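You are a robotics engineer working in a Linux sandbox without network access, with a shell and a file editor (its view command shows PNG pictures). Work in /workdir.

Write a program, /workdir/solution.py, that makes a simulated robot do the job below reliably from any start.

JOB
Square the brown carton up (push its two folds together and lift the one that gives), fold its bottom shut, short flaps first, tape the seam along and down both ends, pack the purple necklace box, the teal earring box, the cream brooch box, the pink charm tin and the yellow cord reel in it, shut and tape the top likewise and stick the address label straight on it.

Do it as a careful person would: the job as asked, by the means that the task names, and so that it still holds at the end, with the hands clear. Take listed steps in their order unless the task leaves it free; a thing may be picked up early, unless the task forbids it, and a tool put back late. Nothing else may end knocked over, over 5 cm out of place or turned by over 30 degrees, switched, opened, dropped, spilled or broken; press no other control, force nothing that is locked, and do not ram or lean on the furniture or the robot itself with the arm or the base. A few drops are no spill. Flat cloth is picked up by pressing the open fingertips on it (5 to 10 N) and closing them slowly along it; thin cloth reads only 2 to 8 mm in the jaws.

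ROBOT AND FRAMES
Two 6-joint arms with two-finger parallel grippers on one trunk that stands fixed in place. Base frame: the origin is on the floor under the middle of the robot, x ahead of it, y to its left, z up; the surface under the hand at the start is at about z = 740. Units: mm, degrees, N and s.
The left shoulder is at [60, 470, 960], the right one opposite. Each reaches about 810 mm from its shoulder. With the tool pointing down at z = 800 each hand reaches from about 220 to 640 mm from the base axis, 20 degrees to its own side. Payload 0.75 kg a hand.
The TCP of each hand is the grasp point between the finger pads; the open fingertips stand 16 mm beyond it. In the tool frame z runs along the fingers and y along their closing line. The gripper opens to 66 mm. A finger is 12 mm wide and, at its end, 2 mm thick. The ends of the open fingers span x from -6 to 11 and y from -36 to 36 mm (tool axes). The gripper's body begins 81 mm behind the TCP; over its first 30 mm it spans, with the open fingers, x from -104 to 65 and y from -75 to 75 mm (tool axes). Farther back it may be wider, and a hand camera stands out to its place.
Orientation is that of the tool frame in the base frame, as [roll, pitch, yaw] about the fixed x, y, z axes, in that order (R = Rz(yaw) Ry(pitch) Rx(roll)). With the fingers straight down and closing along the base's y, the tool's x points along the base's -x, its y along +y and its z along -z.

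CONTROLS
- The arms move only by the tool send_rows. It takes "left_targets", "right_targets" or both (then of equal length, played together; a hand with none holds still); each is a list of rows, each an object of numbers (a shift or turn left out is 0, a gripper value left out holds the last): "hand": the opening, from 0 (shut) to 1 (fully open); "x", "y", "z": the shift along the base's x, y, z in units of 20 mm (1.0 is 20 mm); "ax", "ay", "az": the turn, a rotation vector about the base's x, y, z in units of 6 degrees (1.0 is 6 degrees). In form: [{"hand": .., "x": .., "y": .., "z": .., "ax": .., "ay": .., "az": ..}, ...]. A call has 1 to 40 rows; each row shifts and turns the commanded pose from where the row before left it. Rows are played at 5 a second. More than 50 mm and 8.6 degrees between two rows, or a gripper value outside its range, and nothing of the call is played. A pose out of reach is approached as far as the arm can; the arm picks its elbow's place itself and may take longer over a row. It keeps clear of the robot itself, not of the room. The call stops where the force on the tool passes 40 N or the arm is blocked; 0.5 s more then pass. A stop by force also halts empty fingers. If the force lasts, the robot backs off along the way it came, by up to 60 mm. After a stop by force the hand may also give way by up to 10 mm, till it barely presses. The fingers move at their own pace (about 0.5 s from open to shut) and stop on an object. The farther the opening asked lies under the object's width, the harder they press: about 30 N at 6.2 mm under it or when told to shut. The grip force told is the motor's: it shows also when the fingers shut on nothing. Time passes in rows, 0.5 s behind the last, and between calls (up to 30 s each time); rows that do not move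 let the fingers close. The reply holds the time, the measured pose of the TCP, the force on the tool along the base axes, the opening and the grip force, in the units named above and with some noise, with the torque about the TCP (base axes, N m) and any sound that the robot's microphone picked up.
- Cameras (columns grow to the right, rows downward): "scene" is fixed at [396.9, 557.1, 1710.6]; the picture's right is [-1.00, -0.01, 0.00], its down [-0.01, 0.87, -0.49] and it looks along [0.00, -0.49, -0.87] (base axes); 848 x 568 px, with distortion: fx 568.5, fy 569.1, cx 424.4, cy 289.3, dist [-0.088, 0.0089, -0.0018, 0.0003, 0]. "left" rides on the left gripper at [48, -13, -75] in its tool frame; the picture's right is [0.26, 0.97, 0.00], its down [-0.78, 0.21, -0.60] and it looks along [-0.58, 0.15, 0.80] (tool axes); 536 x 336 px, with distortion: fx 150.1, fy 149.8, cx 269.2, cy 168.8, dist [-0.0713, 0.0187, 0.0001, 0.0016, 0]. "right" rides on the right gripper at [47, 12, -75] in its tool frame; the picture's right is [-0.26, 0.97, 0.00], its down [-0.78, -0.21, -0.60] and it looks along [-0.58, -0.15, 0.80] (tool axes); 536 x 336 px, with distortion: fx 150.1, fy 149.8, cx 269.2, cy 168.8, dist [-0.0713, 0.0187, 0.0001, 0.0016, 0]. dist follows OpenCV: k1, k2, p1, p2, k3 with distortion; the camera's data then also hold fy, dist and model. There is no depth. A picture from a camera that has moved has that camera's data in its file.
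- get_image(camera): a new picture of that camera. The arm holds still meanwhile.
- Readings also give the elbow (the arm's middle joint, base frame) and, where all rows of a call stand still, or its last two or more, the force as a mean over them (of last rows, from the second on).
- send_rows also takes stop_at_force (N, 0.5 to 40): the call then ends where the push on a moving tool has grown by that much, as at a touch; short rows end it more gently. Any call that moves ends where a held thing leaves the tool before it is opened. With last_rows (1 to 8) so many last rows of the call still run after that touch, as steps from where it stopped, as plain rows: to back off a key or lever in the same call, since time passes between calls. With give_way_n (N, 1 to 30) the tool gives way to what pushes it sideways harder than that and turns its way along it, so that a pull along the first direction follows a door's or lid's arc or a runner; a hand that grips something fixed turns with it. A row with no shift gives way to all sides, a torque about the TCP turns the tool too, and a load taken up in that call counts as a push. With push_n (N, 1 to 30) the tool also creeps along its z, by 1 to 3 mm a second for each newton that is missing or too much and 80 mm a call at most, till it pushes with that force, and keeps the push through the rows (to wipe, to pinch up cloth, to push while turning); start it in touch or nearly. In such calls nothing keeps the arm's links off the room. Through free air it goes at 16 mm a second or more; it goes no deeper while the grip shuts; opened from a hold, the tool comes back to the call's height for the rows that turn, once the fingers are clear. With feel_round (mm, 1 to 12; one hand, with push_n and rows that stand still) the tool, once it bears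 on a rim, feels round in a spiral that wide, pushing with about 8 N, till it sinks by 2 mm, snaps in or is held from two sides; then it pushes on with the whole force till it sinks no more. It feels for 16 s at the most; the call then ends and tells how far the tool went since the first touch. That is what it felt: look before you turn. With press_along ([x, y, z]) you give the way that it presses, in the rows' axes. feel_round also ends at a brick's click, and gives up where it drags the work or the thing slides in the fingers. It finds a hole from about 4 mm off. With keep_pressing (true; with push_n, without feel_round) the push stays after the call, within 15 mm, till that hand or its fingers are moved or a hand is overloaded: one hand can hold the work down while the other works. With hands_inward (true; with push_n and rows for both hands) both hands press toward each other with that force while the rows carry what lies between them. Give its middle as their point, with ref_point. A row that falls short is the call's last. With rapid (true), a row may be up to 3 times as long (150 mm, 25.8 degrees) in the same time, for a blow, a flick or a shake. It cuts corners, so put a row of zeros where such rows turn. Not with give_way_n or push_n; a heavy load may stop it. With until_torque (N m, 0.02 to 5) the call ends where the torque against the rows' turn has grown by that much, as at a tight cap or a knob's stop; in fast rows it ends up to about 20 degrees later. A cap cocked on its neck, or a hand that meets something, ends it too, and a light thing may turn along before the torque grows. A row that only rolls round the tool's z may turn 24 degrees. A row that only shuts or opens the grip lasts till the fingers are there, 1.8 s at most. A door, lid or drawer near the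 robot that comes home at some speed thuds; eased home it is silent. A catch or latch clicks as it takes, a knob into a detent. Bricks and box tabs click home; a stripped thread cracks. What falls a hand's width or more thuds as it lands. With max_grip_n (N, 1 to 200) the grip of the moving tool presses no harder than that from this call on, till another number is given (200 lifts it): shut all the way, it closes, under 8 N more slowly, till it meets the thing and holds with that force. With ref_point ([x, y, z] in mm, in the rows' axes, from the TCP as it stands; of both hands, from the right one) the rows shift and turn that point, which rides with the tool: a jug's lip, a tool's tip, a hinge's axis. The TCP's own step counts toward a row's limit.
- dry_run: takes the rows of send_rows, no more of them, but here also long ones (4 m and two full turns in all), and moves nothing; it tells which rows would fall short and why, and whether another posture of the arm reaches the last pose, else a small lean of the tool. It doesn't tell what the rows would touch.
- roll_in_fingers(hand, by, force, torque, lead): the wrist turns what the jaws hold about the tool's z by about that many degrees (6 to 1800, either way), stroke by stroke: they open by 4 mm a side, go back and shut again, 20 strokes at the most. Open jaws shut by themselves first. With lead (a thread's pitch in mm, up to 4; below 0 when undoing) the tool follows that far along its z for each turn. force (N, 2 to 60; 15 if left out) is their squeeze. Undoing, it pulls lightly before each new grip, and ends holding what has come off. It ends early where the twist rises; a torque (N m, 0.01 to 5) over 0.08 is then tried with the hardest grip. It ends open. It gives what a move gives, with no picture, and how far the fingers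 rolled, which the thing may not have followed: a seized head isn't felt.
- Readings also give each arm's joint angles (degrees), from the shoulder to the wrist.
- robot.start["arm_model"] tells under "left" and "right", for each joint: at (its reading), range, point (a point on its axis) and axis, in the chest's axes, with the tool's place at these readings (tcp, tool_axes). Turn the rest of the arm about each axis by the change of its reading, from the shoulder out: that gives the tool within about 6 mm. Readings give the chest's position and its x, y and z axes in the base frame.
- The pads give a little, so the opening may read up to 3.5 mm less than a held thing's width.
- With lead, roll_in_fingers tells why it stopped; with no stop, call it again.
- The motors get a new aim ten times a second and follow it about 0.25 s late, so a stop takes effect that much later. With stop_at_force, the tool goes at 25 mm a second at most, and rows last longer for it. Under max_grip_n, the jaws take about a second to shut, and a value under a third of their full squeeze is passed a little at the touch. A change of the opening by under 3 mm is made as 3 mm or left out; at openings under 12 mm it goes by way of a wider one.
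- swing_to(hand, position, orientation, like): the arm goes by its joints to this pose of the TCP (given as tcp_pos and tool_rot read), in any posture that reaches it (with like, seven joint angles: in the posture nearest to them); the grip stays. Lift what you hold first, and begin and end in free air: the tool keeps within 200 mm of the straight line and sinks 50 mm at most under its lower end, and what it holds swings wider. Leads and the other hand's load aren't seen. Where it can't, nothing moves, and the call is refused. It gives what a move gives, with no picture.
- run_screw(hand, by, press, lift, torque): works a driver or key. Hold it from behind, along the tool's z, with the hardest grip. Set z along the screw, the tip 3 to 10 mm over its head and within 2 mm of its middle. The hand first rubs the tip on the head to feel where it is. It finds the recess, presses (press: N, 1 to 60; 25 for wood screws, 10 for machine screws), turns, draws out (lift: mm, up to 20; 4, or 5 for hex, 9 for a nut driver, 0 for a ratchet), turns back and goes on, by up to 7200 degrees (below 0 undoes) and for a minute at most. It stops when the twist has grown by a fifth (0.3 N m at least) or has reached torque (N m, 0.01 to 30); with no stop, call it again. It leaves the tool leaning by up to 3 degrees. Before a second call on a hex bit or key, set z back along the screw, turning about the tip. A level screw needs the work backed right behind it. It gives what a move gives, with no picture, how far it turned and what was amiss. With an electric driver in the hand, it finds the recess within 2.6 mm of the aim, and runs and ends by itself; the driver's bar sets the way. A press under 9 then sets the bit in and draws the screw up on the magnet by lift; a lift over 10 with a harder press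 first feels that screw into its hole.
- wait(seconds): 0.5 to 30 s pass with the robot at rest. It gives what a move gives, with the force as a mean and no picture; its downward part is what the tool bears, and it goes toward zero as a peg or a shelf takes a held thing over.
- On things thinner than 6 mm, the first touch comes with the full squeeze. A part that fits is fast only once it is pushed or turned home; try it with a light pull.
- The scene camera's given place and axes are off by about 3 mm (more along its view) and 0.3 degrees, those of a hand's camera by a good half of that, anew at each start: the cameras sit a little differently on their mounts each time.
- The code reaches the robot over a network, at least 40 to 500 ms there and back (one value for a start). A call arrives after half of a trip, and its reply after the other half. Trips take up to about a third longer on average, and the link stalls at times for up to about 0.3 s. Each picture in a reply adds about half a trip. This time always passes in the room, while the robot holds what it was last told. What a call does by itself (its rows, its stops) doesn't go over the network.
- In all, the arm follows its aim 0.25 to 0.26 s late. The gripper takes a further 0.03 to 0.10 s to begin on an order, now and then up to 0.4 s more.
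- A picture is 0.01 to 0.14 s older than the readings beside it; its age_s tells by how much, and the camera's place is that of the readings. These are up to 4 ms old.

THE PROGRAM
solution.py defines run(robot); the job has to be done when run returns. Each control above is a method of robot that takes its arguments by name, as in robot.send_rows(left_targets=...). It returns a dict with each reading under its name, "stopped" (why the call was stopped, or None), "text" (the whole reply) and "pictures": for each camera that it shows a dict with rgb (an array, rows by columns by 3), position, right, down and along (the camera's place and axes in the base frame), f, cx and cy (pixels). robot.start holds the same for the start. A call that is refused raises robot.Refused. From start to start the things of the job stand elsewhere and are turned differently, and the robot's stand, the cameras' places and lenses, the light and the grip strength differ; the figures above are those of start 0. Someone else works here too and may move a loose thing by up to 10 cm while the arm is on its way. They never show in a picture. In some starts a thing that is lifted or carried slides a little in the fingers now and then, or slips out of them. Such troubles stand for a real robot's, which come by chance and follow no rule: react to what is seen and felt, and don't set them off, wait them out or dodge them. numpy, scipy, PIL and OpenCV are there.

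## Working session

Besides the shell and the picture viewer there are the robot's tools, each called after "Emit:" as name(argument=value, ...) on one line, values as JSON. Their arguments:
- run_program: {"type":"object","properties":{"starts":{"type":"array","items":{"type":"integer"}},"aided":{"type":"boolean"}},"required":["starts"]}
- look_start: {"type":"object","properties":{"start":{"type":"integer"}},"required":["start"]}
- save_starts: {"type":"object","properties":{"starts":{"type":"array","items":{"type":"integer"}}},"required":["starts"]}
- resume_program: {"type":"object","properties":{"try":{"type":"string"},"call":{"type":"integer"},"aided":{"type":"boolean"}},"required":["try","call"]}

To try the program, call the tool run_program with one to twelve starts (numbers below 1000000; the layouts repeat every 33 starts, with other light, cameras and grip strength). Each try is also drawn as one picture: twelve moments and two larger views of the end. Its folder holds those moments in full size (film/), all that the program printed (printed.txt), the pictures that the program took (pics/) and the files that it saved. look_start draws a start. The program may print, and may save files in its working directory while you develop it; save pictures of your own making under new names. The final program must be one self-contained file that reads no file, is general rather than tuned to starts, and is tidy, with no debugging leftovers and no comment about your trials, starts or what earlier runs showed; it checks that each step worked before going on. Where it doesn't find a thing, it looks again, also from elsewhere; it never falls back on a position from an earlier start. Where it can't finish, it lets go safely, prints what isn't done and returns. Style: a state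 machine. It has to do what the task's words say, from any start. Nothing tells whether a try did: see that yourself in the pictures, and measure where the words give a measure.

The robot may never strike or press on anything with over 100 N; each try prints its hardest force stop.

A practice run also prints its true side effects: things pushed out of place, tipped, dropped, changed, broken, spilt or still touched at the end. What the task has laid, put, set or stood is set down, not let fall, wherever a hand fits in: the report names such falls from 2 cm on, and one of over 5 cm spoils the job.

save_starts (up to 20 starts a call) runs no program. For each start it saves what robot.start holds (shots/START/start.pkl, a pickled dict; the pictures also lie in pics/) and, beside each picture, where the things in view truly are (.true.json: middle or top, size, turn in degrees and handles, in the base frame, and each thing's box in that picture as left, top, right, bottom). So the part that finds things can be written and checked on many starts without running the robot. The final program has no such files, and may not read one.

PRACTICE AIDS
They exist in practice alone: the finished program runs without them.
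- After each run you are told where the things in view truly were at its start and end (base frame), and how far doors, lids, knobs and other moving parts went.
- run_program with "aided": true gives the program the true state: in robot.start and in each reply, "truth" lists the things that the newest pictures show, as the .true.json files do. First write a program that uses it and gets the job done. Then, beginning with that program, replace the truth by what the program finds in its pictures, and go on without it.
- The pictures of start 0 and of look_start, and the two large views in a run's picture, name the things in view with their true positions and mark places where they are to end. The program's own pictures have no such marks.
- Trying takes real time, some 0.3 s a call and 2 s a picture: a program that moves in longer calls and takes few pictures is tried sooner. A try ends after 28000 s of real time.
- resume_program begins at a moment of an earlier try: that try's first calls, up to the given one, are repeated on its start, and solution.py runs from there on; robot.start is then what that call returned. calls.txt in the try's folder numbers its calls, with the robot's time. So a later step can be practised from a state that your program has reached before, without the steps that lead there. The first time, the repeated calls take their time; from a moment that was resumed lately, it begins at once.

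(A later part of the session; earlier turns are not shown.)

```bash
cd /workdir; sed -n 420,700p src/job.py
```

```text
                T = on_flap(carton, wall, angle, radius, R) if angle >= 0 else shifted(on_flap(carton, wall, angle, FLAP, R), -Z * (FLAP - radius))
                poses[side] = shifted(T, outward * out + Z * up)
            return poses

        def bend(sides, start, stop, force, **options):
            poses = together([at(choice, angle) for angle in np.linspace(start, stop, 2 + round(abs(stop - start)) // 12)])
            hands.move(**{side: poses[side] for side in sides}, **options,
                       push={side: -carton.flap(end, choice[side][0], stop)[:3, 1] * force for side in sides})

        def rate(choice):
            poses = [at(choice, first, 28, 55), at(choice, first, 20)] + [at(choice, angle) for angle in np.linspace(first, jointly or singly, 6)]
            return min(self.rate(together(poses), but, 0), self.rate(together([at(choice, 0, 12, -50)]), but, 0))

        first = min(0, *(carton.flaps[end, wall] for wall, *_ in choices[0].values()))
        choice = self.choose(choices, rate, 5 if jointly else 8)
        self.approach(at(choice, first, 28, 55), 0)
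        hands.free(**at(choice, first, 20), step=12)
        if first < -10:
            bend(SIDE, first, -10, 1, step=8, rest=0)
        for side in SIDE:
            brace = other(side)
            hands.move(**{side: at(choice, 0, 12)[side], brace: at(choice, 0, 12, -50)[brace]}, step=12, rest=0)
            hands.move(**{side: at(choice, 0)[side], brace: at(choice, 0, 1, -50)[brace]}, step=6, rest=0)
            bend([side], 0, 35, force / 2, step=6, rest=0)
            bend([side], 35, singly, force, step=8, rest=5 if jointly else 15 if first > -10 else 35)
            bend([side], singly, 20, 0, step=14, rest=0)
            hands.move(**{side: at(choice, 0, 12)[side], brace: at(choice, 0, 12, -50)[brace]}, step=12, rest=0)
        if jointly:
            hands.move(**at(choice, 0, 12), step=12, rest=0)
            bend(SIDE, 20, 90, force / 2, step=8, rest=0)
            bend(SIDE, 90, jointly, force, step=8, rest=30)
            bend(SIDE, jointly, 50, 0, step=12, rest=0)
        hands.move(**at(choice, 0, 20, 50))

    def fold_short(self):
        """Bends both short flaps far in, so that they come to rest shut."""
        carton = self.carton
        walls = {side: carton.facing(vec(-0.5, 1, 0) * SIDE[side], SHORT) for side in SIDE}
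        crease = np.cross(Z, carton.wall(walls["left"])[:3, 1])
        crease *= np.sign(crease @ -X)
        leans = (90, 140, 175), (15, 0, -6)
        self.fold([{"left": (walls["left"], leans, left, crease * a), "right": (walls["right"], leans, right, crease * b)}
                   for right in (4, -4, 15, -15, 25, -25) for left in (4, -4) for a in (1, -1) for b in (1, -1)],
                  88, 165, 3, SHORT + GOODS)
        self.expect(**{wall: 90.0 for wall in SHORT})
        return "check"

    def drag(self):
        """Takes the open carton by a flap that stands upright, and drags it to where it is worked on next."""
        hands, carton = self.hands, self.carton
        end, goal = upper(carton), self.station()

        def way(choice):
            side, wall, lean = choice
            F = carton.flap(end, wall)
            crease = np.cross(Z, level(F[:3, 1]))
            grip = pose(apply(F, Z * (FLAP - 15)), aim(leaning(crease, lean), x=-crease))
            poses = [blend(shifted(carton.T, Z), shifted(goal, Z), s) @ inv(carton.T) @ grip for s in np.linspace(0, 1, 10)]
            return [shifted(grip, Z * 50), grip] + poses + [shifted(poses[-1], Z * 45)]

        walls = sorted((wall for wall in WALLS if abs(carton.flaps[end, wall]) < 25), key=lambda wall: carton.wall(wall)[0, 3])
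        if not walls:
            raise Trouble("the carton has no flap to be taken by")
        choice = self.choose([(side, wall, lean) for wall in walls for side in ("right", "left") for lean in (0, -10, -20, 10, 20)],
                             lambda choice: self.rate({choice[0]: way(choice)}, ("carton",) + GOODS, 40), 10)
        side, poses = choice[0], way(choice)
        self.approach({side: poses[0]}, 40)
        hands.free(**{side: poses[1]}, step=10)
        self.seize(CARD, side)
        self.guesses += [carton.copy(blend(carton.T, goal, s)) for s in (0.33, 0.67)]
        self.expect(goal)
        hands.move(**{side: poses[2:-1]}, step=10, turn=4)
        hands.grip(**{side: 40})
        hands.move(**{side: poses[-1]})
        return "check"

    def fold_long(self):
        """Folds both long flaps down on the short ones; they spring half open again."""
        carton = self.carton
        walls = {side: carton.facing(Y * SIDE[side], LONG) for side in SIDE}
        toward = -seam_frame(carton)[:3, 0]
        leans = (0, 90), (20, 35)
        self.fold([{"left": (walls["left"], leans, left, toward), "right": (walls["right"], leans, right, toward)}
                   for left in (0, -10, -18, 10) for right in (0, 12, -12)],
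                  96, None, 4.5 if upper(carton) == BOTTOM else 6, ("carton",) + GOODS)
        self.expect(**{wall: 45.0 for wall in LONG})
        return "check"

    def line_up(self):
        """Slides the shut carton to where the gun can reach both its ends."""
        seam = seam_frame(self.carton)
        self.slide(self.station(), seam[:3, 3], seam[:3, 1] * 52, 60)
        return "check"

    # ------------------------------------------------------------ taping

    def fetch_gun(self):
        """The right hand takes the tape gun by its handle, close to the roll."""
        hands, arm = self.hands, self.arm["right"]
        gun = self.sight("right", "gun", lambda gun: shifted(gun.T @ GUN_GRIP, Z * 130))
        grip = gun.T @ GUN_GRIP
        hands.travel(right=shifted(grip, Z * 70), jaws={"right": OPEN})
        self.still_there("right", gun)
        hands.free(right=shifted(grip, Z * 12), step=12, within=4)
        hands.touch(-Z, 21, right=shifted(grip, Z * 6))
        hands.move(right=shifted(arm.at, Z * 1.5), step=4)
        self.seize(24, "right")
        self.homes.setdefault("gun", gun.T)
        arm.load, arm.hold = gun, inv(arm.at) @ gun.T
        hands.move(right=shifted(arm.goal, Z * 40), step=8, rest=0)
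        arm.weight = 4.0
        hands.move(right=shifted(arm.goal, Z * 120), step=12)
        if not self.eyes.held("right"):
            raise Trouble("the gun does not sit right in the hand")
        return "hold_flaps"

    def press(self, T, above):
        """The left hand comes down on the carton and stays there, pressing."""
        self.hands.travel(left=shifted(T, Z * above), jaws={"left": OPEN})
        self.hands.move(left=T, step=8, rest=0)
        self.hands.move(push={"left": -Z * 20}, least=3)

    def let_up(self):
        self.hands.move(left=shifted(self.arm["left"].goal, Z * 25), push={"left": 0 * Z}, step=10)

    def hold_flaps(self):
        """The left hand presses both long flaps shut."""
        poses = [seam_frame(self.carton) @ fingertips((-60, 0, 0), aim(leaning(-X, lean), x=X)) for lean in (25, 30, 35)]
        self.press(best(poses, lambda T: self.rate({"left": [shifted(T, Z * 85), T]}, ("carton",), OPEN), 4)[0], 85)
        self.expect(**{wall: 90.0 for wall in LONG})
        self.things["carton"] = self.still_standing()
        self.aside = 0.0
        return "tape_far_end"

    def roll(self, *way, along=0.0, down=0.0, step=4, **options):
        """Takes the gun's roller through places by the seam, pressing so; tells how often tape was heard to come off."""
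        hands, seam = self.hands, seam_frame(self.carton) @ pose(Y * self.aside)
        before = hands.heard["rip"]
        hands.move(right=[gun_pose(seam, *place) @ inv(self.arm["right"].hold) for place in way] or None,
                   push={"right": seam[:3, 0] * along - Z * down}, step=step, turn=3, **options)
        self.still_holding("right")
        if along or down: self.note("roll", way[-1:], along, down, "rips", hands.heard["rip"] - before, "F", np.linalg.norm(self.arm["right"].force))
        return hands.heard["rip"] - before

    def tape_far_end(self):
        """Sticks the tape's end on the far wall and brings it up over the edge."""
        self.hands.travel(right=gun_pose(seam_frame(self.carton), RIM + 30, 40, 190) @ inv(self.arm["right"].hold), step=25)
        self.eyes.held("right")
        for self.aside, more in TAPE_TRIES:
            force = 17 + more
            self.roll((RIM + 25, 0, FAR_SLANT), (RIM + 25, -38, FAR_SLANT), step=12, rest=0)
            heard = self.roll((RIM, -38, FAR_SLANT), along=-force, least=6)
            if heard + self.roll((RIM, -10, FAR_SLANT), along=-force, step=3):
                break
        else:
            raise Trouble("the tape does not stick to the far wall")
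        self.roll((RIM, 2, FAR_SLANT), along=-force)
        self.roll((RIM - 10, 10, FAR_SLANT), least=4)
        self.eyes.held("right")
        self.roll((RIM + 2, 10, 192), (RIM - 6, 19, 188), (LENGTH / 2, 20, 183), (LENGTH / 2 - 6, 16, 175), rest=0)
        return "tape_seam"

    def lay(self, start, end):
        """Rolls along a stretch of the seam, again if need be, till the tape is heard to stick all the way."""
        slant = lambda along: np.interp(along, (-100, 100), (150, 172))
        wanted, heard, middle = round((start - end) / 20) - 1, 0, self.aside
        for aside in (0, 12, -12):
            self.aside = middle + aside
            self.roll((start, 16, slant(start)), step=12, rest=0)
            heard += self.roll((start, ROLLER_RADIUS, slant(start)), down=10, least=2)
            heard += self.roll((end, ROLLER_RADIUS, slant(end)), down=10, step=3.4)
            if heard >= wanted:
                return
            self.roll((end, 20, slant(end)))
        raise Trouble("the tape does not stick along the seam")

    def tape_seam(self):
        """Tapes the far half of the seam, moves the holding hand aside and tapes the near half."""
        self.lay(LENGTH / 2 - 6, 22)
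        self.let_up()
        self.press(seam_frame(self.carton) @ fingertips((0, 56, 0), aim(leaning(Y, 35), x=-Y)), 25)
        self.eyes.held("right")
        self.lay(22, 10 - LENGTH / 2)
        return "tape_near_end"

    def tape_near_end(self):
        """Rolls the tape down the near wall and draws the gun away till the tape parts."""
        self.roll((10 - LENGTH / 2, 15, 138), least=2)
        self.eyes.held("right")
        self.roll((6 - RIM, 16, 132), (-RIM - 4, 8, NEAR_SLANT), rest=0)
        middle = self.aside
        for aside, more in TAPE_TRIES:
            self.aside, force = middle + aside, 13 + more
            self.roll((-RIM - 5, -6, NEAR_SLANT), rest=0)
            heard = self.roll((-RIM, -6, NEAR_SLANT), along=force, least=5)
            if heard + self.roll((-RIM, -46, NEAR_SLANT), along=force, step=3):
                break
            self.roll((-RIM - 8, -46, NEAR_SLANT))
        else:
            raise Trouble("the tape does not stick to the near wall")
        self.roll((-RIM - 25, -25, 132), step=6, rest=0)
        self.roll((-RIM - 30, 20, 142), (-RIM - 10, 60, 155), step=12)
        self.let_up()
        self.taped.append(upper(self.carton))
        return "return_gun"

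    def return_gun(self):
        """Lays the gun down where it was taken from."""
        hands, arm = self.hands, self.arm["right"]
        home = self.homes["gun"]
        hands.travel(left=PARK["left"], right=shifted(home @ GUN_GRIP, Z * 80), step=25)
        self.eyes.held("right")
        down = home @ GUN_GRIP
        hands.free(right=shifted(down, Z * 30), step=12, within=4)
        arm.weight = 2.0
        hands.touch(-Z, 24, right=shifted(down, Z * 9))
        hands.move(right=shifted(arm.at, Z * 1.5), step=4)
        arm.load.T, arm.load, arm.weight = home, None, 0.0
        hands.grip(right=OPEN)
        hands.move(right=shifted(arm.goal, Z * 130))
        if self.eyes.thing("gun", "scene", "right") and np.dot(gap(self.things["gun"].T, home), (1, 2)) < 40:
            del self.homes["gun"]
        return "check"

    # ------------------------------------------------------------ packing

    def flip(self):
        """Clasps the carton between both hands, turns it straight and lays it on its far end, with its open top toward the robot."""
        hands, carton = self.hands, self.carton
        askew = heading(seam_frame(carton)[:3, 0])
        turning = [carton.copy(turn_about(carton.T[:3, 3], Z, -askew * s) @ carton.T) for s in np.linspace(0, 1, 5)]
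        grips = [clasp(step, tilt) for step, tilt in zip(turning, (30, 24, 16, 8, 4))]

        def path(place):
            return tumble(turning[-1], pose((*place, 0), rot(Y, 90) @ turning[-1].T[:3, :3]))

        def rate(place):
            poses = carried(grips[-1], turning[-1], path(place))
            return min(self.room.space(path(place)[-1].boxes(), ("carton",)), self.rate(together(poses + [withdrawn(poses[-1], 20)]), ("carton",), 40))

        place = self.choose([(x, y) for x in (465, 455, 445) for y in (0, -20, 20, -40)], rate, 8)
        poses = carried(grips[-1], turning[-1], path(place))
        self.approach(withdrawn(grips[0], 28), 40)
        hands.free(**withdrawn(grips[0], 9), step=10)
        hands.move(**grips[0], step=4, rest=0)
        hands.move(push=squeezing(grips[0], 7), least=3, rest=0)
        self.guesses += turning[2::2]
        self.expect(path(place)[-1].T)
        hands.move(**together(grips[1:]), push=squeezing(grips[-1], 13), step=10, turn=4)
        hands.move(**together(poses[:-1]), step=10, turn=4, rest=0)
        hands.move(**poses[-1], step=4)
        hands.move(**withdrawn(poses[-1], 20), push=squeezing(poses[-1], 0), step=4)
        return "check"

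    def stand_upright(self):
        places = [PACKING + by for by in ((0, 0), (-8, 8), (0, -15), (0, -30), (0, -45), (0, -60), (0, -75))]
        self.upend(TOP, LONG, [standing(place, SEAM + 180 * (self.carton.T[2, 0] < 0), TOP) for place in places], [-55, -70, 55])
        self.packing = self.carton.T[:2, 3]
        return "check"

    def spread(self):
        """Bends both long flaps far outward, so that they stay open wide enough for the hand."""
        hands, carton = self.hands, self.carton
        walls = {side: carton.facing(Y * SIDE[side], LONG) for side in SIDE}
        outward = {side: carton.wall(wall)[:3, 1] for side, wall in walls.items()}

        def at(out, up, lean=25):
            return {side: fingertips(apply(carton.flap(TOP, wall, 0), (0, out, up)), aim(leaning(outward[side], lean), x=-seam_frame(carton)[:3, 0]))
                    for side, wall in walls.items()}

        def arc(start, end):
            return [at(55 * sind(a) - 3 * cosd(a), 55 * cosd(a) + 3 * sind(a), np.interp(a, (45, 100), (22, 10))) for a in np.linspace(start, end, 6)]

        self.approach(at(-26, 110), 0)
        hands.free(**at(-26, 60), step=12)
        hands.move(**together([at(0, 54), at(37, 41)]), step=6, push={side: way * 4 for side, way in outward.items()}, rest=0)
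        hands.move(**together(arc(45, 118)), step=8, push={side: -Z * 4 for side in SIDE}, rest=35)
        hands.move(**together(arc(118, 55)), step=12, push={side: 0 * Z for side in SIDE}, rest=0)
        hands.move(**lifted(self.goals(), 70))
        self.expect(**{wall: -66.0 for wall in LONG})
        return "check"
```

```bash
cd /workdir; sed -n 700,910p src/job.py
```

```text
        return "check"

    def pick(self, thing, grip):
        """The left hand takes one of the goods and lifts it."""
        hands, arm = self.hands, self.arm["left"]
        hands.travel(left=shifted(grip, Z * 55), jaws={"left": OPEN})
        self.still_there("left", thing)
        hands.free(left=shifted(grip, Z * 22), step=12)
        hands.move(left=grip, step=6)
        if arm.at[2, 3] > grip[2, 3] + 6:
            raise Trouble(f"a finger has come down on the {thing.name}")
        self.seize(2 * thing.parts[0].half[np.abs(grip[:3, 1] @ thing.T[:3, :2]).argmax()], "left", max_grip_n=14, rest=6)
        self.homes[thing.name] = thing.T
        arm.opening, arm.load, arm.hold = arm.jaws, thing, inv(arm.at) @ thing.T
        hands.move(left=shifted(grip, Z * 55), step=12)
        self.still_holding("left")

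    def put(self, way, opening):
        """The left hand takes what it holds down along some poses, lets go and comes back."""
        hands, arm = self.hands, self.arm["left"]
        hands.move(left=way[0], step=12)
        hands.free(left=way[1], step=12)
        hands.move(left=way[2:], step=7)
        if arm.at[2, 3] > way[-1][2, 3] + 10:
            raise Trouble(f"the {arm.load.name} does not go down")
        arm.load.T, arm.load = arm.at @ arm.hold, None
        hands.grip(left=opening, max_grip_n=200)
        hands.move(left=way[::-1], step=12)

    def set_down(self, T):
        arm = self.arm["left"]
        self.hands.travel(left=shifted(T @ inv(arm.hold), Z * 56), step=35)
        self.still_holding("left")
        self.eyes.held("left")
        self.put([shifted(T @ inv(arm.hold), Z * up) for up in (56, 23, 1)], OPEN)

    def way_in(self, name, tilt, sign):
        """The poses that take one of the goods to its place in the carton, clear of where the short flaps will swing."""
        seam, (along, across, up) = seam_frame(self.carton), SLOTS[name]
        tip = FLOOR + up + 2 * SHAPES[name][0].half[2] - 8 - seam[2, 3]
        R = aim(-Z, x=Y * sign) @ rot(Y, tilt)
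        return [seam @ fingertips((along * share, across, max(tip, z)), R) for share, z in ((0.4, 55), (0.4, 15), (0.4, -15), (1, -40), (1, -99))]

    def take_goods(self):
        """Picks up the next of the goods, with a grip that leaves room to set it down in the carton."""
        name = GOODS[len(self.packed)]
        thing = self.sight("left", name, lambda thing: self.overlook("left", thing))
        half = thing.parts[0].half

        def grip(yaw, tilt):
            return thing.T @ fingertips(Z * (half[2] - 10), rot(Z, yaw) @ aim(-Z, x=X) @ rot(Y, tilt))

        yaws = range(0, 360, 30) if thing.parts[0].drum else (0, 180)
        taking = {(yaw, tilt): self.room_to_take(thing, grip(yaw, tilt)) for yaw in yaws for tilt in (0, 10, -10)}
        if max(taking.values()) < 3:
            if np.all(np.abs(apply(inv(self.carton.T), thing.T[:3, 3])) < (LENGTH / 2, WIDTH / 2, HEIGHT / 2)):
                self.packed.append(name)
                return "check"
            return self.bring_near(thing)
        putting = {(tilt, sign): self.rate({"left": self.way_in(name, tilt, sign)}, GOODS + ("bottom flap", "table"), 2 * half[1] + 8) + 3
                   for tilt in (0, 10, -10) for sign in (1, -1)}
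        yaw, tilt, sign = self.choose([(yaw, tilt, sign) for tilt, sign in putting for yaw in yaws],
                                      lambda choice: min(taking[choice[:2]], putting[choice[1:]]), 8)
        self.stowing = tilt, sign, inv(grip(yaw, tilt)) @ thing.T
        self.pick(thing, grip(yaw, tilt))
        return "stow_goods"

    def stow_goods(self):
        """Sets what the left hand holds down in the carton."""
        arm, (tilt, sign, meant) = self.arm["left"], self.stowing
        name = arm.load.name
        self.hands.travel(left=self.way_in(name, tilt, sign)[0], step=35)
        self.still_standing()
        self.eyes.held("left")
        self.still_holding("left")
        if gap(meant, arm.hold)[0] > 15 or meant[:3, 2] @ arm.hold[:3, 2] < cosd(15):
            return "shift_goods"
        slip = (meant - arm.hold)[:3, 3] * [1, 0, 1]
        self.put([T @ pose(slip) for T in self.way_in(name, tilt, sign)], 2 * SHAPES[name][0].half[1] + 8)
        self.packed.append(name)
        return "check"

    def room_to_take(self, thing, grip):
        return self.rate({"left": [shifted(grip, Z * 55), grip]}, (thing.name, "board", "table"), OPEN)

    def bring_near(self, thing):
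        """Takes one of the goods that lies too far off with the hand leaning back, and sets it down within reach."""
        box, middle = thing.parts[0], thing.T[:3, 3]
        back = level(shoulder("left") - middle)
        turns = range(0, 360, 30) if box.drum else range(0, 360, 90 if 2 * box.half[0] < 58 else 180)
        grips = []
        for lean, turn, along in itertools.product((15, 20, 25, 30, 35), turns, (0, 25, -25) if box.half[0] > 50 else (0,)):
            R = aim(leaning(back, lean), x=rot(Z, turn) @ thing.T[:3, 0])
            if abs(R[2, 1]) < sind(23):
                grips.append(fingertips(apply(thing.T, (along, 0, box.half[2] - 11 - 10 * abs(R[2, 1]))), R))
        grip, room = best(sorted(grips, key=lambda T: abs(T[2, 1])), lambda T: self.room_to_take(thing, T), 4)
        if room < -4:
            raise Trouble(f"the {thing.name} lies out of reach")

        def spot(x, y):
            T = pose((x, y, 0), thing.T[:3, :3])
            ground = self.room.ground(box.moved(T))
            return ground and shifted(T, Z * (ground + box.half[2]))

        def rate(T):
            moved = T @ inv(thing.T)
            return min(self.room.space([box.moved(T)], (thing.name, "board")) - 15, self.room_to_take(thing, moved @ grip),
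                       max(self.room_to_take(thing, T @ fingertips(Z * (box.half[2] - 10), aim(-Z, x=X * sign))) for sign in (1, -1)))

        spots = [T for x in range(320, 560, 30) for y in range(200, 480, 30) if (T := spot(x, y)) is not None]
        goal, space = best(sorted(spots, key=lambda T: gap(T, thing.T)[0]), rate, 15)
        self.note("bring near", thing.name, grip[2, :3], room, goal[:3, 3], space)
        self.stowing = None
        self.pick(thing, grip)
        self.homes[thing.name] = goal
        return "shift_goods"

    def shift_goods(self):
        """Sets what the left hand holds down on the table, to take it anew."""
        self.set_down(self.homes[self.arm["left"].load.name])
        return "check"

    # ------------------------------------------------------------ labelling

    def fetch_label(self):
        """Pinches the end of the label that stands out from the feeder, and peels it off."""
        hands = self.hands
        label = self.sight("right", "label", lambda label: self.overlook("right", label))

        def way(choice):
            under = label.T @ scooping(*choice, 0, 7)
            grip = label.T @ scooping(*choice, choice[0], SCOOP / 2)
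            return ([backed(under, 45), under] + [label.T @ scooping(*choice, bend) for bend in np.linspace(0, choice[0], 4)]
                    + [grip, shifted(grip, label.T[:3, :3] @ vec(-8, 0, 20)), shifted(grip, Z * 90)])

        choices = [(pitch, slant, sign) for pitch in (45, 50, 55, 62, 70) for slant in (-25, -35, -15, -45, 0, -55, 25, 45) for sign in (-1, 1)]
        choice = self.choose(choices, lambda choice: self.rate({"right": way(choice)[3:] + way(choice)[:1]}, ("label", "feeder"), SCOOP), 6)
        near, *scoop, grip, peeled, up = way(choice)
        hands.travel(right=near, jaws={"right": SCOOP})
        self.still_there("right", label)
        hands.free(right=backed(scoop[0], 25), step=10)
        hands.move(right=scoop[0], step=6)
        hands.move(right=scoop[1:], step=3)
        hands.move(right=grip, jaws={"right": 0}, step=2.5, rest=0, in_step=True)
        hands.grip(right=0)
        hands.move(right=[peeled, up], step=6)
        if self.eyes.coloured(self.eyes.look("right"), "label", label.T) > 0.35:
            raise Trouble("the label is still on the feeder")
        self.pinched, self.labelled = choice, False
        return "lay_label"

    def dabbing(self):
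        """The left hand's pose over a point along the label."""
        def on(along, up, choice):
            toward, lean, sign = choice
            return self.label_place @ fingertips((along, 0, up), aim(leaning(rot(Z, toward) @ X, lean), x=X * sign))

        choice, room = best([(toward, lean, sign) for toward in (0, 180) for lean in (22, 15) for sign in (1, -1)],
                            lambda choice: self.rate({"left": [on(25, 50, choice), on(52, 0, choice), on(-52, 0, choice)]}, ("carton", "label"), 36), 6)
        self.note(choice, room)
        return functools.partial(on, choice=choice)

    def lay_label(self):
        """Lets the label's hanging end touch the carton and lays the rest out from there; the left hand pins it while the right lets go."""
        hands, seam = self.hands, seam_frame(self.carton)
        _, slant, sign = self.pinched

        def way(place):
            return [place @ shifted(pinch(40, slant, sign), vec(99 - 99 * cosd(a), 0, 99 * sind(a) + 3)) for a in (70, 55, 45, 35, 25, 15, 5)]

        places = [seam @ pose(Y * 26 * side, rot(Z, turn)) for turn in (180, 0) for side in (1, -1)]
        place, room = best(places, lambda place: self.rate({"right": way(place)}, ("label",), 0), 4)
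        self.note((inv(seam) @ place)[:2, 3], room)
        poses = way(place)
        hands.travel(right=shifted(poses[0], Z * 35), step=25, but=("label",))
        self.still_standing()
        for T in poses:
            hands.free(right=T, step=6)
        self.label_place = place
        on = self.dabbing()
        hands.travel(left=on(25, 40), jaws={"left": 36}, but=("label",))
        hands.free(left=on(25, 12), step=10)
        hands.move(left=on(25, 0), step=4, rest=0)
        hands.move(push={"left": -Z * 10}, least=4)
        self.pinched = None
        hands.move(right=shifted(self.arm["right"].goal, Z * 5), jaws={"right": 16}, rest=4)
        hands.move(right=[shifted(self.arm["right"].goal, place[:3, :3] @ d) for d in (vec(-20, 0, 0), vec(-45, 0, 8), vec(-60, 0, 50))], step=4)
        hands.move(left=shifted(self.arm["left"].goal, Z * 50), push={"left": 0 * Z}, step=10)
        return "check"

    def smooth_label(self):
        """The left hand dabs the label down from end to end; wiping would drag the carton."""
        hands, on = self.hands, self.dabbing()
        self.approach({"left": on(DABS[0], 40)}, 36)
        for along in DABS:
            hands.move(left=[on(along, 12), on(along, 0)], step=10, rest=0)
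            hands.move(push={"left": -Z * 12}, least=3)
            hands.move(left=on(along, 12), push={"left": 0 * Z}, step=6, rest=0)
        hands.move(left=on(DABS[-1], 50), step=10)
        self.labelled = True
        return "check"


def run(robot):
    hands = Mover(robot)
    job = Job(hands, Eyes(hands))
    while job.state:
        job.step()
```

```bash
cd /workdir; cat src/arms.py src/ways.py
```

```text
from bodies import *

# ---------------------------------------------------------------- arms

FRICTION = vec(0.15, 0.42, 0.05, 0.15, 0.22, 0.2)      # degrees by which a moving joint trails its aim
LOAD_FRICTION = vec(0, 0.09, 0.13, 0, 0, 0)            # and per N m of its load
SAG = vec(0, 0.16, 0.12, 0.45, 0.3, 0)                 # degrees per N m of gravity
GIVE = vec(0.355, 0.16, 0.12, 0.55, 0.3, 3.0)           # degrees per N m that the tool puts on its work


class Trouble(Exception):
    """A step did not work."""


def gravity(side, q):
    """Rough torque (N m) that the arm's own weight puts on each joint."""
    T, elbow, wrist = forward(side, q)
    axes = jacobian(side, q)[3:].T
    s = shoulder(side)
    masses = [((s + elbow) / 2, 0.8, 1), ((elbow + wrist) / 2, 0.9, 2), (wrist + T[:3, 2] * 90 - T[:3, 0] * 15, 0.9, 5)]
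    return np.array([sum(axes[j] @ np.cross((c - p) / 1000, -9.81 * m * Z) for c, m, last in masses if j <= last)
                     for j, p in enumerate([s, s, elbow, wrist, wrist, wrist])])


class Arm:
    """One arm: turns true poses of the tool into commands, and its readings into true poses."""

    def __init__(self, side, reply):
        self.side = side
        self.offsets, self.stand = np.zeros(6), np.eye(4)
        self.read(reply)
        self.opening = OPEN
        self.drift = np.zeros(6)
        self.push = np.zeros(3)
        self.command = forward(side, self.q - SAG * gravity(side, self.q))[0]
        self.aimed = self.q.copy()
        self.lost = False
        self.load, self.hold, self.weight = None, None, 0.0

    def read(self, reply):
        s = self.side
        self.raw = pose(reply[s + "_tcp_pos"], Rotation.from_euler("xyz", reply[s + "_tool_rot"], degrees=True).as_matrix())
        self.q = np.delete(np.array(reply[s + "_joint angles"], float), 2)
        self.force = np.array(reply.get(s + "_mean force", reply[s + "_force"]), float)
        self.torque = np.array(reply[s + "_torque"], float)
        self.jaws = reply[s + "_finger_gap"]
        self.squeeze = reply[s + "_gripper_force"]

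    def true(self, q):
        return self.stand @ forward(self.side, q + self.offsets)[0]

    @property
    def at(self):
        """Where the tool truly is."""
        return self.true(self.q) @ inv(forward(self.side, self.q)[0]) @ self.raw

    @property
    def goal(self):
        """Where the tool was last sent."""
        return self.true(self.aimed)

    def solve(self, T):
        """Joint readings that put the tool at a true pose; None if it is out of reach."""
        q = inverse(self.side, inv(self.stand) @ T)
        if q is None:
            return None
        q -= self.offsets
        return q if np.all(q > JOINT_LO + [1, 1, 12, 1, 1, 1]) and np.all(q < JOINT_HI - 1.5) else None

    def plan(self, run):
        """Commands for a run of joint readings and pushes, with friction and sag allowed for."""
        out, last, drift = [], self.aimed, self.drift
        for q, push in run:
            drift = np.clip(drift + (q - last) / 0.2, -1, 1)
            g = gravity(self.side, q)
            lead = drift * (FRICTION + LOAD_FRICTION * np.abs(g)) - SAG * g
            lead += GIVE * np.degrees((push + self.weight * Z) @ jacobian(self.side, q)[:3]) / 1000
            out.append((forward(self.side, q + lead)[0], q, drift, push))
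            last = q
        return out

    def halted(self, way, reason):
        """A touch leaves the command on its way, as far as the tool got; other stops make it the measured pose."""
        if "measured one" in reason:
            self.command = self.raw.copy()
        else:
            fine = [blend(A, B, s) for A, B in zip(way, way[1:]) for s in np.linspace(0, 1, 8)]
            lead = way[0][:3, 3] - forward(self.side, self.aimed)[0][:3, 3]
            ahead = unit(way[-1][:3, 3] - way[0][:3, 3] + 1e-9)
            here = shifted(self.raw, lead - ahead * (lead @ ahead))
            self.command = min(fine, key=lambda T: np.dot(gap(T, here), (1, 0.5)))
        self.aimed = self.q.copy()
        self.push = np.zeros(3)
        self.lost = True

    def resync(self):
        """In free air, what the tool is off its aim tells how far the robot's command has strayed."""
        aimed = forward(self.side, self.aimed)[0]
        self.command = pose(self.command[:3, 3] + self.raw[:3, 3] - aimed[:3, 3],
                            self.command[:3, :3] @ aimed[:3, :3].T @ self.raw[:3, :3])
        self.aimed = self.q.copy()
        self.lost = False


class Hands:
    """Moves one or both arms along true poses."""

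    def __init__(self, robot):
        self.robot = robot
        self.reply = robot.start
        self.arm = {side: Arm(side, robot.start) for side in SIDE}
        self.heard = collections.Counter()

    def call(self, name, **arguments):
        try:
            reply = getattr(self.robot, name)(**arguments)
        except self.robot.Refused as refusal:
            raise Trouble(str(refusal)) from refusal
        if "t" in reply:
            self.reply = reply
            for arm in self.arm.values():
                arm.read(reply)
            self.heard.update(re.findall(r"\w+", " ".join(re.findall(r"heard: (.*)", reply["text"]))))
        return reply

    def play(self, joints, jaws, in_step=False, **options):
        """Plays runs of joint readings, with the jaws set at once or in step with them. Gives the reason if the robot stopped."""
        plans = {s: self.arm[s].plan(run) for s, run in joints.items()}
        steps = {s: [] for s in plans}
        last = {s: self.arm[s].command for s in plans}
        for i in range(len(next(iter(plans.values())))):
            n = max(max(d / 48, a / 8.4) for d, a in (gap(last[s], plans[s][i][0]) for s in plans))
            n = max(1, math.ceil(n))
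            for s in plans:
                steps[s] += [(blend(last[s], plans[s][i][0], (k + 1) / n),) + plans[s][i][1:] for k in range(n)]
                last[s] = plans[s][i][0]
        count = len(next(iter(steps.values())))
        openings = {s: [None] * count for s in steps}
        for s, opening in jaws.items():
            openings[s] = np.linspace(self.arm[s].opening if in_step else opening, opening, count + 1)[1:]
            self.arm[s].opening = opening
        size = math.ceil(count / math.ceil(count / 40))
        for i in range(0, count, size):
            ways = {s: [self.arm[s].command] + [step[0] for step in steps[s][i:i + size]] for s in steps}
            rows = {s + "_targets": list(map(self.row, way, way[1:], openings[s][i:])) for s, way in ways.items()}
            reply = self.call("send_rows", **rows, **options)
            for s in steps:
                arm = self.arm[s]
                if reply["stopped"]:
                    arm.halted(ways[s], reply["stopped"])
                else:
                    arm.command, arm.aimed, arm.drift, arm.push = steps[s][i:i + size][-1]
            if reply["stopped"]:
                for arm in self.arm.values():
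                    if "measured one" in reply["stopped"]:
                        arm.halted(None, reply["stopped"])
                return reply["stopped"]
        return None

    @staticmethod
    def row(A, B, opening):
        shift = (B[:3, 3] - A[:3, 3]) / 20
        turn = to_rotvec(B[:3, :3] @ A[:3, :3].T) / 6
        row = dict(zip(("x", "y", "z", "ax", "ay", "az"), (round(float(v), 5) for v in (*shift, *turn))))
        if opening is not None:
            row["hand"] = float(np.clip(opening / OPEN, 0, 1))
        return row

    def move(self, left=None, right=None, step=25.0, turn=7.0, jaws=None, rest=1, push=None, least=1, **options):
        """Takes the tools straight through true poses, at so many mm and degrees a row."""
        jaws = jaws or {}
        ways = {s: w if isinstance(w, list) else [w] for s, w in (("left", left), ("right", right)) if w is not None}
        here = {s: self.arm[s].goal for s in SIDE if s in {*ways, *jaws, *(push or ())}}
        joints = {s: [self.arm[s].aimed] for s in here}
        for i in range(max([len(w) for w in ways.values()], default=0)):
            there = {s: ways[s][min(i, len(ways[s]) - 1)] if s in ways else here[s] for s in here}
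            n = max(least, math.ceil(max(max(d / step, a / turn) for d, a in (gap(here[s], there[s]) for s in here)) - 1e-6))
            for s in here:
                for k in range(n):
                    T = blend(here[s], there[s], (k + 1) / n)
                    q = self.arm[s].solve(T)
                    if q is None:
                        raise Trouble(f"the {s} hand cannot reach {np.round(T[:3, 3])}")
                    joints[s].append(q)
            here = there
        runs = {}
        for s, run in joints.items():
            before = self.arm[s].push
            after = np.asarray((push or {}).get(s, before), float)
            run = run[1:] or run * least
            run = [(q, before + (after - before) * (k + 1) / len(run)) for k, q in enumerate(run)]
            runs[s] = run + run[-1:] * rest
        if stopped := self.play(runs, jaws, **options):
            raise Trouble(stopped.partition(" (the")[0])

    def spread(self, routes, step):
        """Rows of joint readings, as many for each arm, that lead along routes."""
        runs = {s: [self.arm[s].aimed] for s in routes}
        for s, route in routes.items():
            for q in route:
                last = runs[s][-1]
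                n = math.ceil(max(gap(forward(s, last)[0], forward(s, q)[0])[0], np.abs(q - last).max() * 5.5) / step)
                runs[s] += list(np.linspace(last, q, n + 1)[1:]) + [q]
        count = max(map(len, runs.values()))
        return {s: (run + run[-1:] * count)[1:count] for s, run in runs.items()}

    def glide(self, runs, jaws):
        return self.play({s: [(q, np.zeros(3)) for q in run] for s, run in runs.items()}, jaws)

    def grip(self, left=None, right=None, rest=3, **options):
        jaws = {s: v for s, v in (("left", left), ("right", right)) if v is not None}
        self.move(jaws=jaws, rest=rest, **options)

    def free(self, left=None, right=None, within=2.5, **options):
        """A move through free air that ends on the pose."""
        ways = {s: w if isinstance(w, list) else [w] for s, w in (("left", left), ("right", right)) if w is not None}
        for attempt in range(3):
            self.move(**ways, **options)
            ways = {s: w[-1:] for s, w in ways.items() if gap(self.arm[s].at, w[-1])[0] > within or self.arm[s].lost}
            if not ways or attempt == 2:
                break
            for s in ways:
                self.arm[s].resync()
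        for s, way in ways.items():
            if gap(self.arm[s].at, way[-1])[0] > 14:
                raise Trouble(f"the {s} hand stops {gap(self.arm[s].at, way[-1])[0]:.0f} mm short")

    def touch(self, way, most, left=None, right=None, **options):
        """From these poses the hands feel their way on, by so many mm at most. Tells whether all met something."""
        starts = {s: T for s, T in (("left", left), ("right", right)) if T is not None}
        self.move(**starts, step=6, **options)
        trail = {s: (self.arm[s].goal[:3, 3] - self.arm[s].at[:3, 3]) @ way for s in starts}
        for depth in np.arange(3, most + 1, 3):
            self.move(**{s: shifted(starts[s], way * depth) for s in trail}, rest=1)
            trail = {s: min(before, behind) for s, before in trail.items()
                     if (behind := (self.arm[s].goal[:3, 3] - self.arm[s].at[:3, 3]) @ way) < min(before, 1.5) + 3.5}
            if not trail:
                return True
        return False
from room import *

# ---------------------------------------------------------------- ways of the hands

EDGE = vec(9, 0, 16)            # the edge of the fingertips that hooks under a fold
SCOOP = 50.0                    # how far open the jaws come at the label
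UPSIDE_DOWN, UPRIGHT = TABLE + HEIGHT / 2 + FLAP - 1, TABLE + HEIGHT / 2 + CARD / 2


def level(v):
    return unit(np.asarray(v) * [1, 1, 0])


def fingertips(p, R):
    return place(TIP, p, R)


def backed(T, by):
    return T @ pose(-Z * by)


def lying(crease, along, corner, roll):
    """The open tube on the crease between its front and right walls, with the front wall raised by roll."""
    x = along * cosd(roll) + Z * sind(roll)
    R = np.column_stack([x, np.cross(np.cross(along, Z), x), np.cross(along, Z)])
    return Carton(pose(crease + R @ (vec(LENGTH - WIDTH * cosd(corner), WIDTH * sind(corner), 0) / 2), R), corner)


def even_roll(corner):
    """The roll at which both folds of a lying tube are level."""
    return math.degrees(math.atan2(WIDTH * sind(corner), LENGTH + WIDTH * cosd(corner)))


def folds(carton):
    half = vec(LENGTH + WIDTH * cosd(carton.corner), -WIDTH * sind(carton.corner), 0) / 2
    return {side: apply(carton.T, half * SIDE[side]) for side in SIDE}


def hooks(carton, leans, slack, heights=None):
    """Both hands with their fingertips under the folds of a lying tube."""
    along = np.cross(Z, level(carton.T[:3, 2]))
    out = {}
    for (side, p), lean in zip(folds(carton).items(), leans):
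        way = along * SIDE[side]
        p = p + way * slack / 2
        p[2] = p[2] if heights is None else heights[side]
        out[side] = place(EDGE, p, aim(leaning(way, lean), x=-way))
    return out


def standing(place, seam, up):
    """The pose of the carton that stands on the table with one end up and its seam at this heading."""
    return pose((*place[:2], UPRIGHT if up == TOP else UPSIDE_DOWN), rot(Z, seam) @ np.diag([1, up, up]))


def seam_frame(carton):
    """The middle of the standing carton's upper face, with x along the seam and away from the robot."""
    x = level(carton.T[:3, 0]) * (1 if carton.T[0, 0] > 0 else -1)
    return pose(carton.T[:3, 3] + Z * (HEIGHT + CARD) / 2, rot(Z, heading(x)))


def upper(carton):
    return TOP if carton.T[2, 2] > 0 else BOTTOM


def on_flap(carton, wall, angle, radius, R, out=3.0, aside=0.0):
    """Fingertips on the outer face of an upper flap that stands at this angle."""
    return fingertips(apply(carton.flap(upper(carton), wall, angle), (aside, out, radius)), R)


def tumble(carton, goal):
    """The carton on its way to a goal, a little above the table, and at last set down."""
    path = [carton.copy(blend(carton.T, goal, s)) for s in [*np.linspace(0, 1, 7), 1]]
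    lows = [min(box.frame(300)[:, 2].min() for box in step.boxes()) for step in path]
    return [step.copy(shifted(step.T, Z * (TABLE + clear - low))) for step, low, clear in zip(path, lows, [12] * 7 + [-2])]


def clasp(carton, tilt=4.0):
    """Both hands with the ends of their fingers on the long walls. These hold only if they stand nearly square on them."""
    out = {}
    for side, roll, lean in (("left", 0, 4), ("right", 10, tilt)):
        wall = carton.wall(carton.facing(Y * SIDE[side], LONG))
        R = aim(-level(wall[:3, 1]), x=-Z) @ rot(Z, roll) @ rot(Y, lean)
        out[side] = place((-4, 0, 16), apply(wall, Y * CARD / 2) + Z * 15, R)
    return out


def withdrawn(poses, by):
    return {side: backed(T, by) for side, T in poses.items()}


def squeezing(poses, force):
    """Pushes of both hands toward each other."""
    way = unit(poses["right"][:3, 3] - poses["left"][:3, 3])
    return {side: way * SIDE[side] * force for side in SIDE}


def carried(poses, carton, path):
    """The poses of hands that hold the carton on its way."""
    return [{side: step.T @ inv(carton.T) @ T for side, T in poses.items()} for step in path]


def gun_pose(seam, along, height, slant):
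    """The tape gun with its roller over the seam; at a slant of 180 it hangs straight down."""
    x = Z * cosd(slant) + X * sind(slant)
    return seam @ place(ROLLER, (along, 0, height), np.column_stack([x, np.cross(-Y, x), -Y]))


def together(poses):
    """Turns a list of poses for both hands into a list for each hand."""
    return {side: [both[side] for both in poses] for side in poses[0]}


def ends(ways, index):
    return {side: way[index] for side, way in ways.items()}


def lifted(poses, by):
    return {side: shifted(T, Z * by) for side, T in poses.items()}


def best(choices, rate, enough=15.0):
    """The first choice that leaves enough room, or else the one that leaves most."""
    top, winner = -1e9, None
    for choice in choices:
        room = rate(choice)
        if room > top:
            top, winner = room, choice
        if room >= enough:
            break
    return winner, top


def pinch(pitch, slant, sign):
    """The fingertips on the free end of the label, in its frame: they bend it up by pitch and come at it aslant."""
    return fingertips((-42, -0.4 * slant, 0), rot(Y, pitch) @ rot(Z, slant) @ aim(X, x=Y * sign))


def scooping(pitch, slant, sign, bend, out=0.0):
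    """The open hand with its lower finger under the label's free end, which it has bent up so far."""
    end = vec(-39, 0, 0) + rot(Y, bend) @ X * -18
    return fingertips(end + rot(Y, pitch) @ vec(17, -0.4 * slant, SCOOP / 2 - out), pinch(pitch, slant, sign)[:3, :3])


def gaze(side, p, lean, toward, roll):
    """A pose to look from, given for the left hand and mirrored for the right."""
    way = rot(Z, toward * SIDE[side]) @ X
    return pose(np.multiply(p, [1, SIDE[side], 1]), rot(np.cross(way, Z), lean) @ rot(Z, roll * SIDE[side]) @ aim(-Z, x=X))


def watching(side, target, distance=350.0):
    """A hand that looks down at a point from its own side."""
    return place(Z * distance, target, aim(vec(0.2, -0.87 * SIDE[side], -1), x=Z))
```

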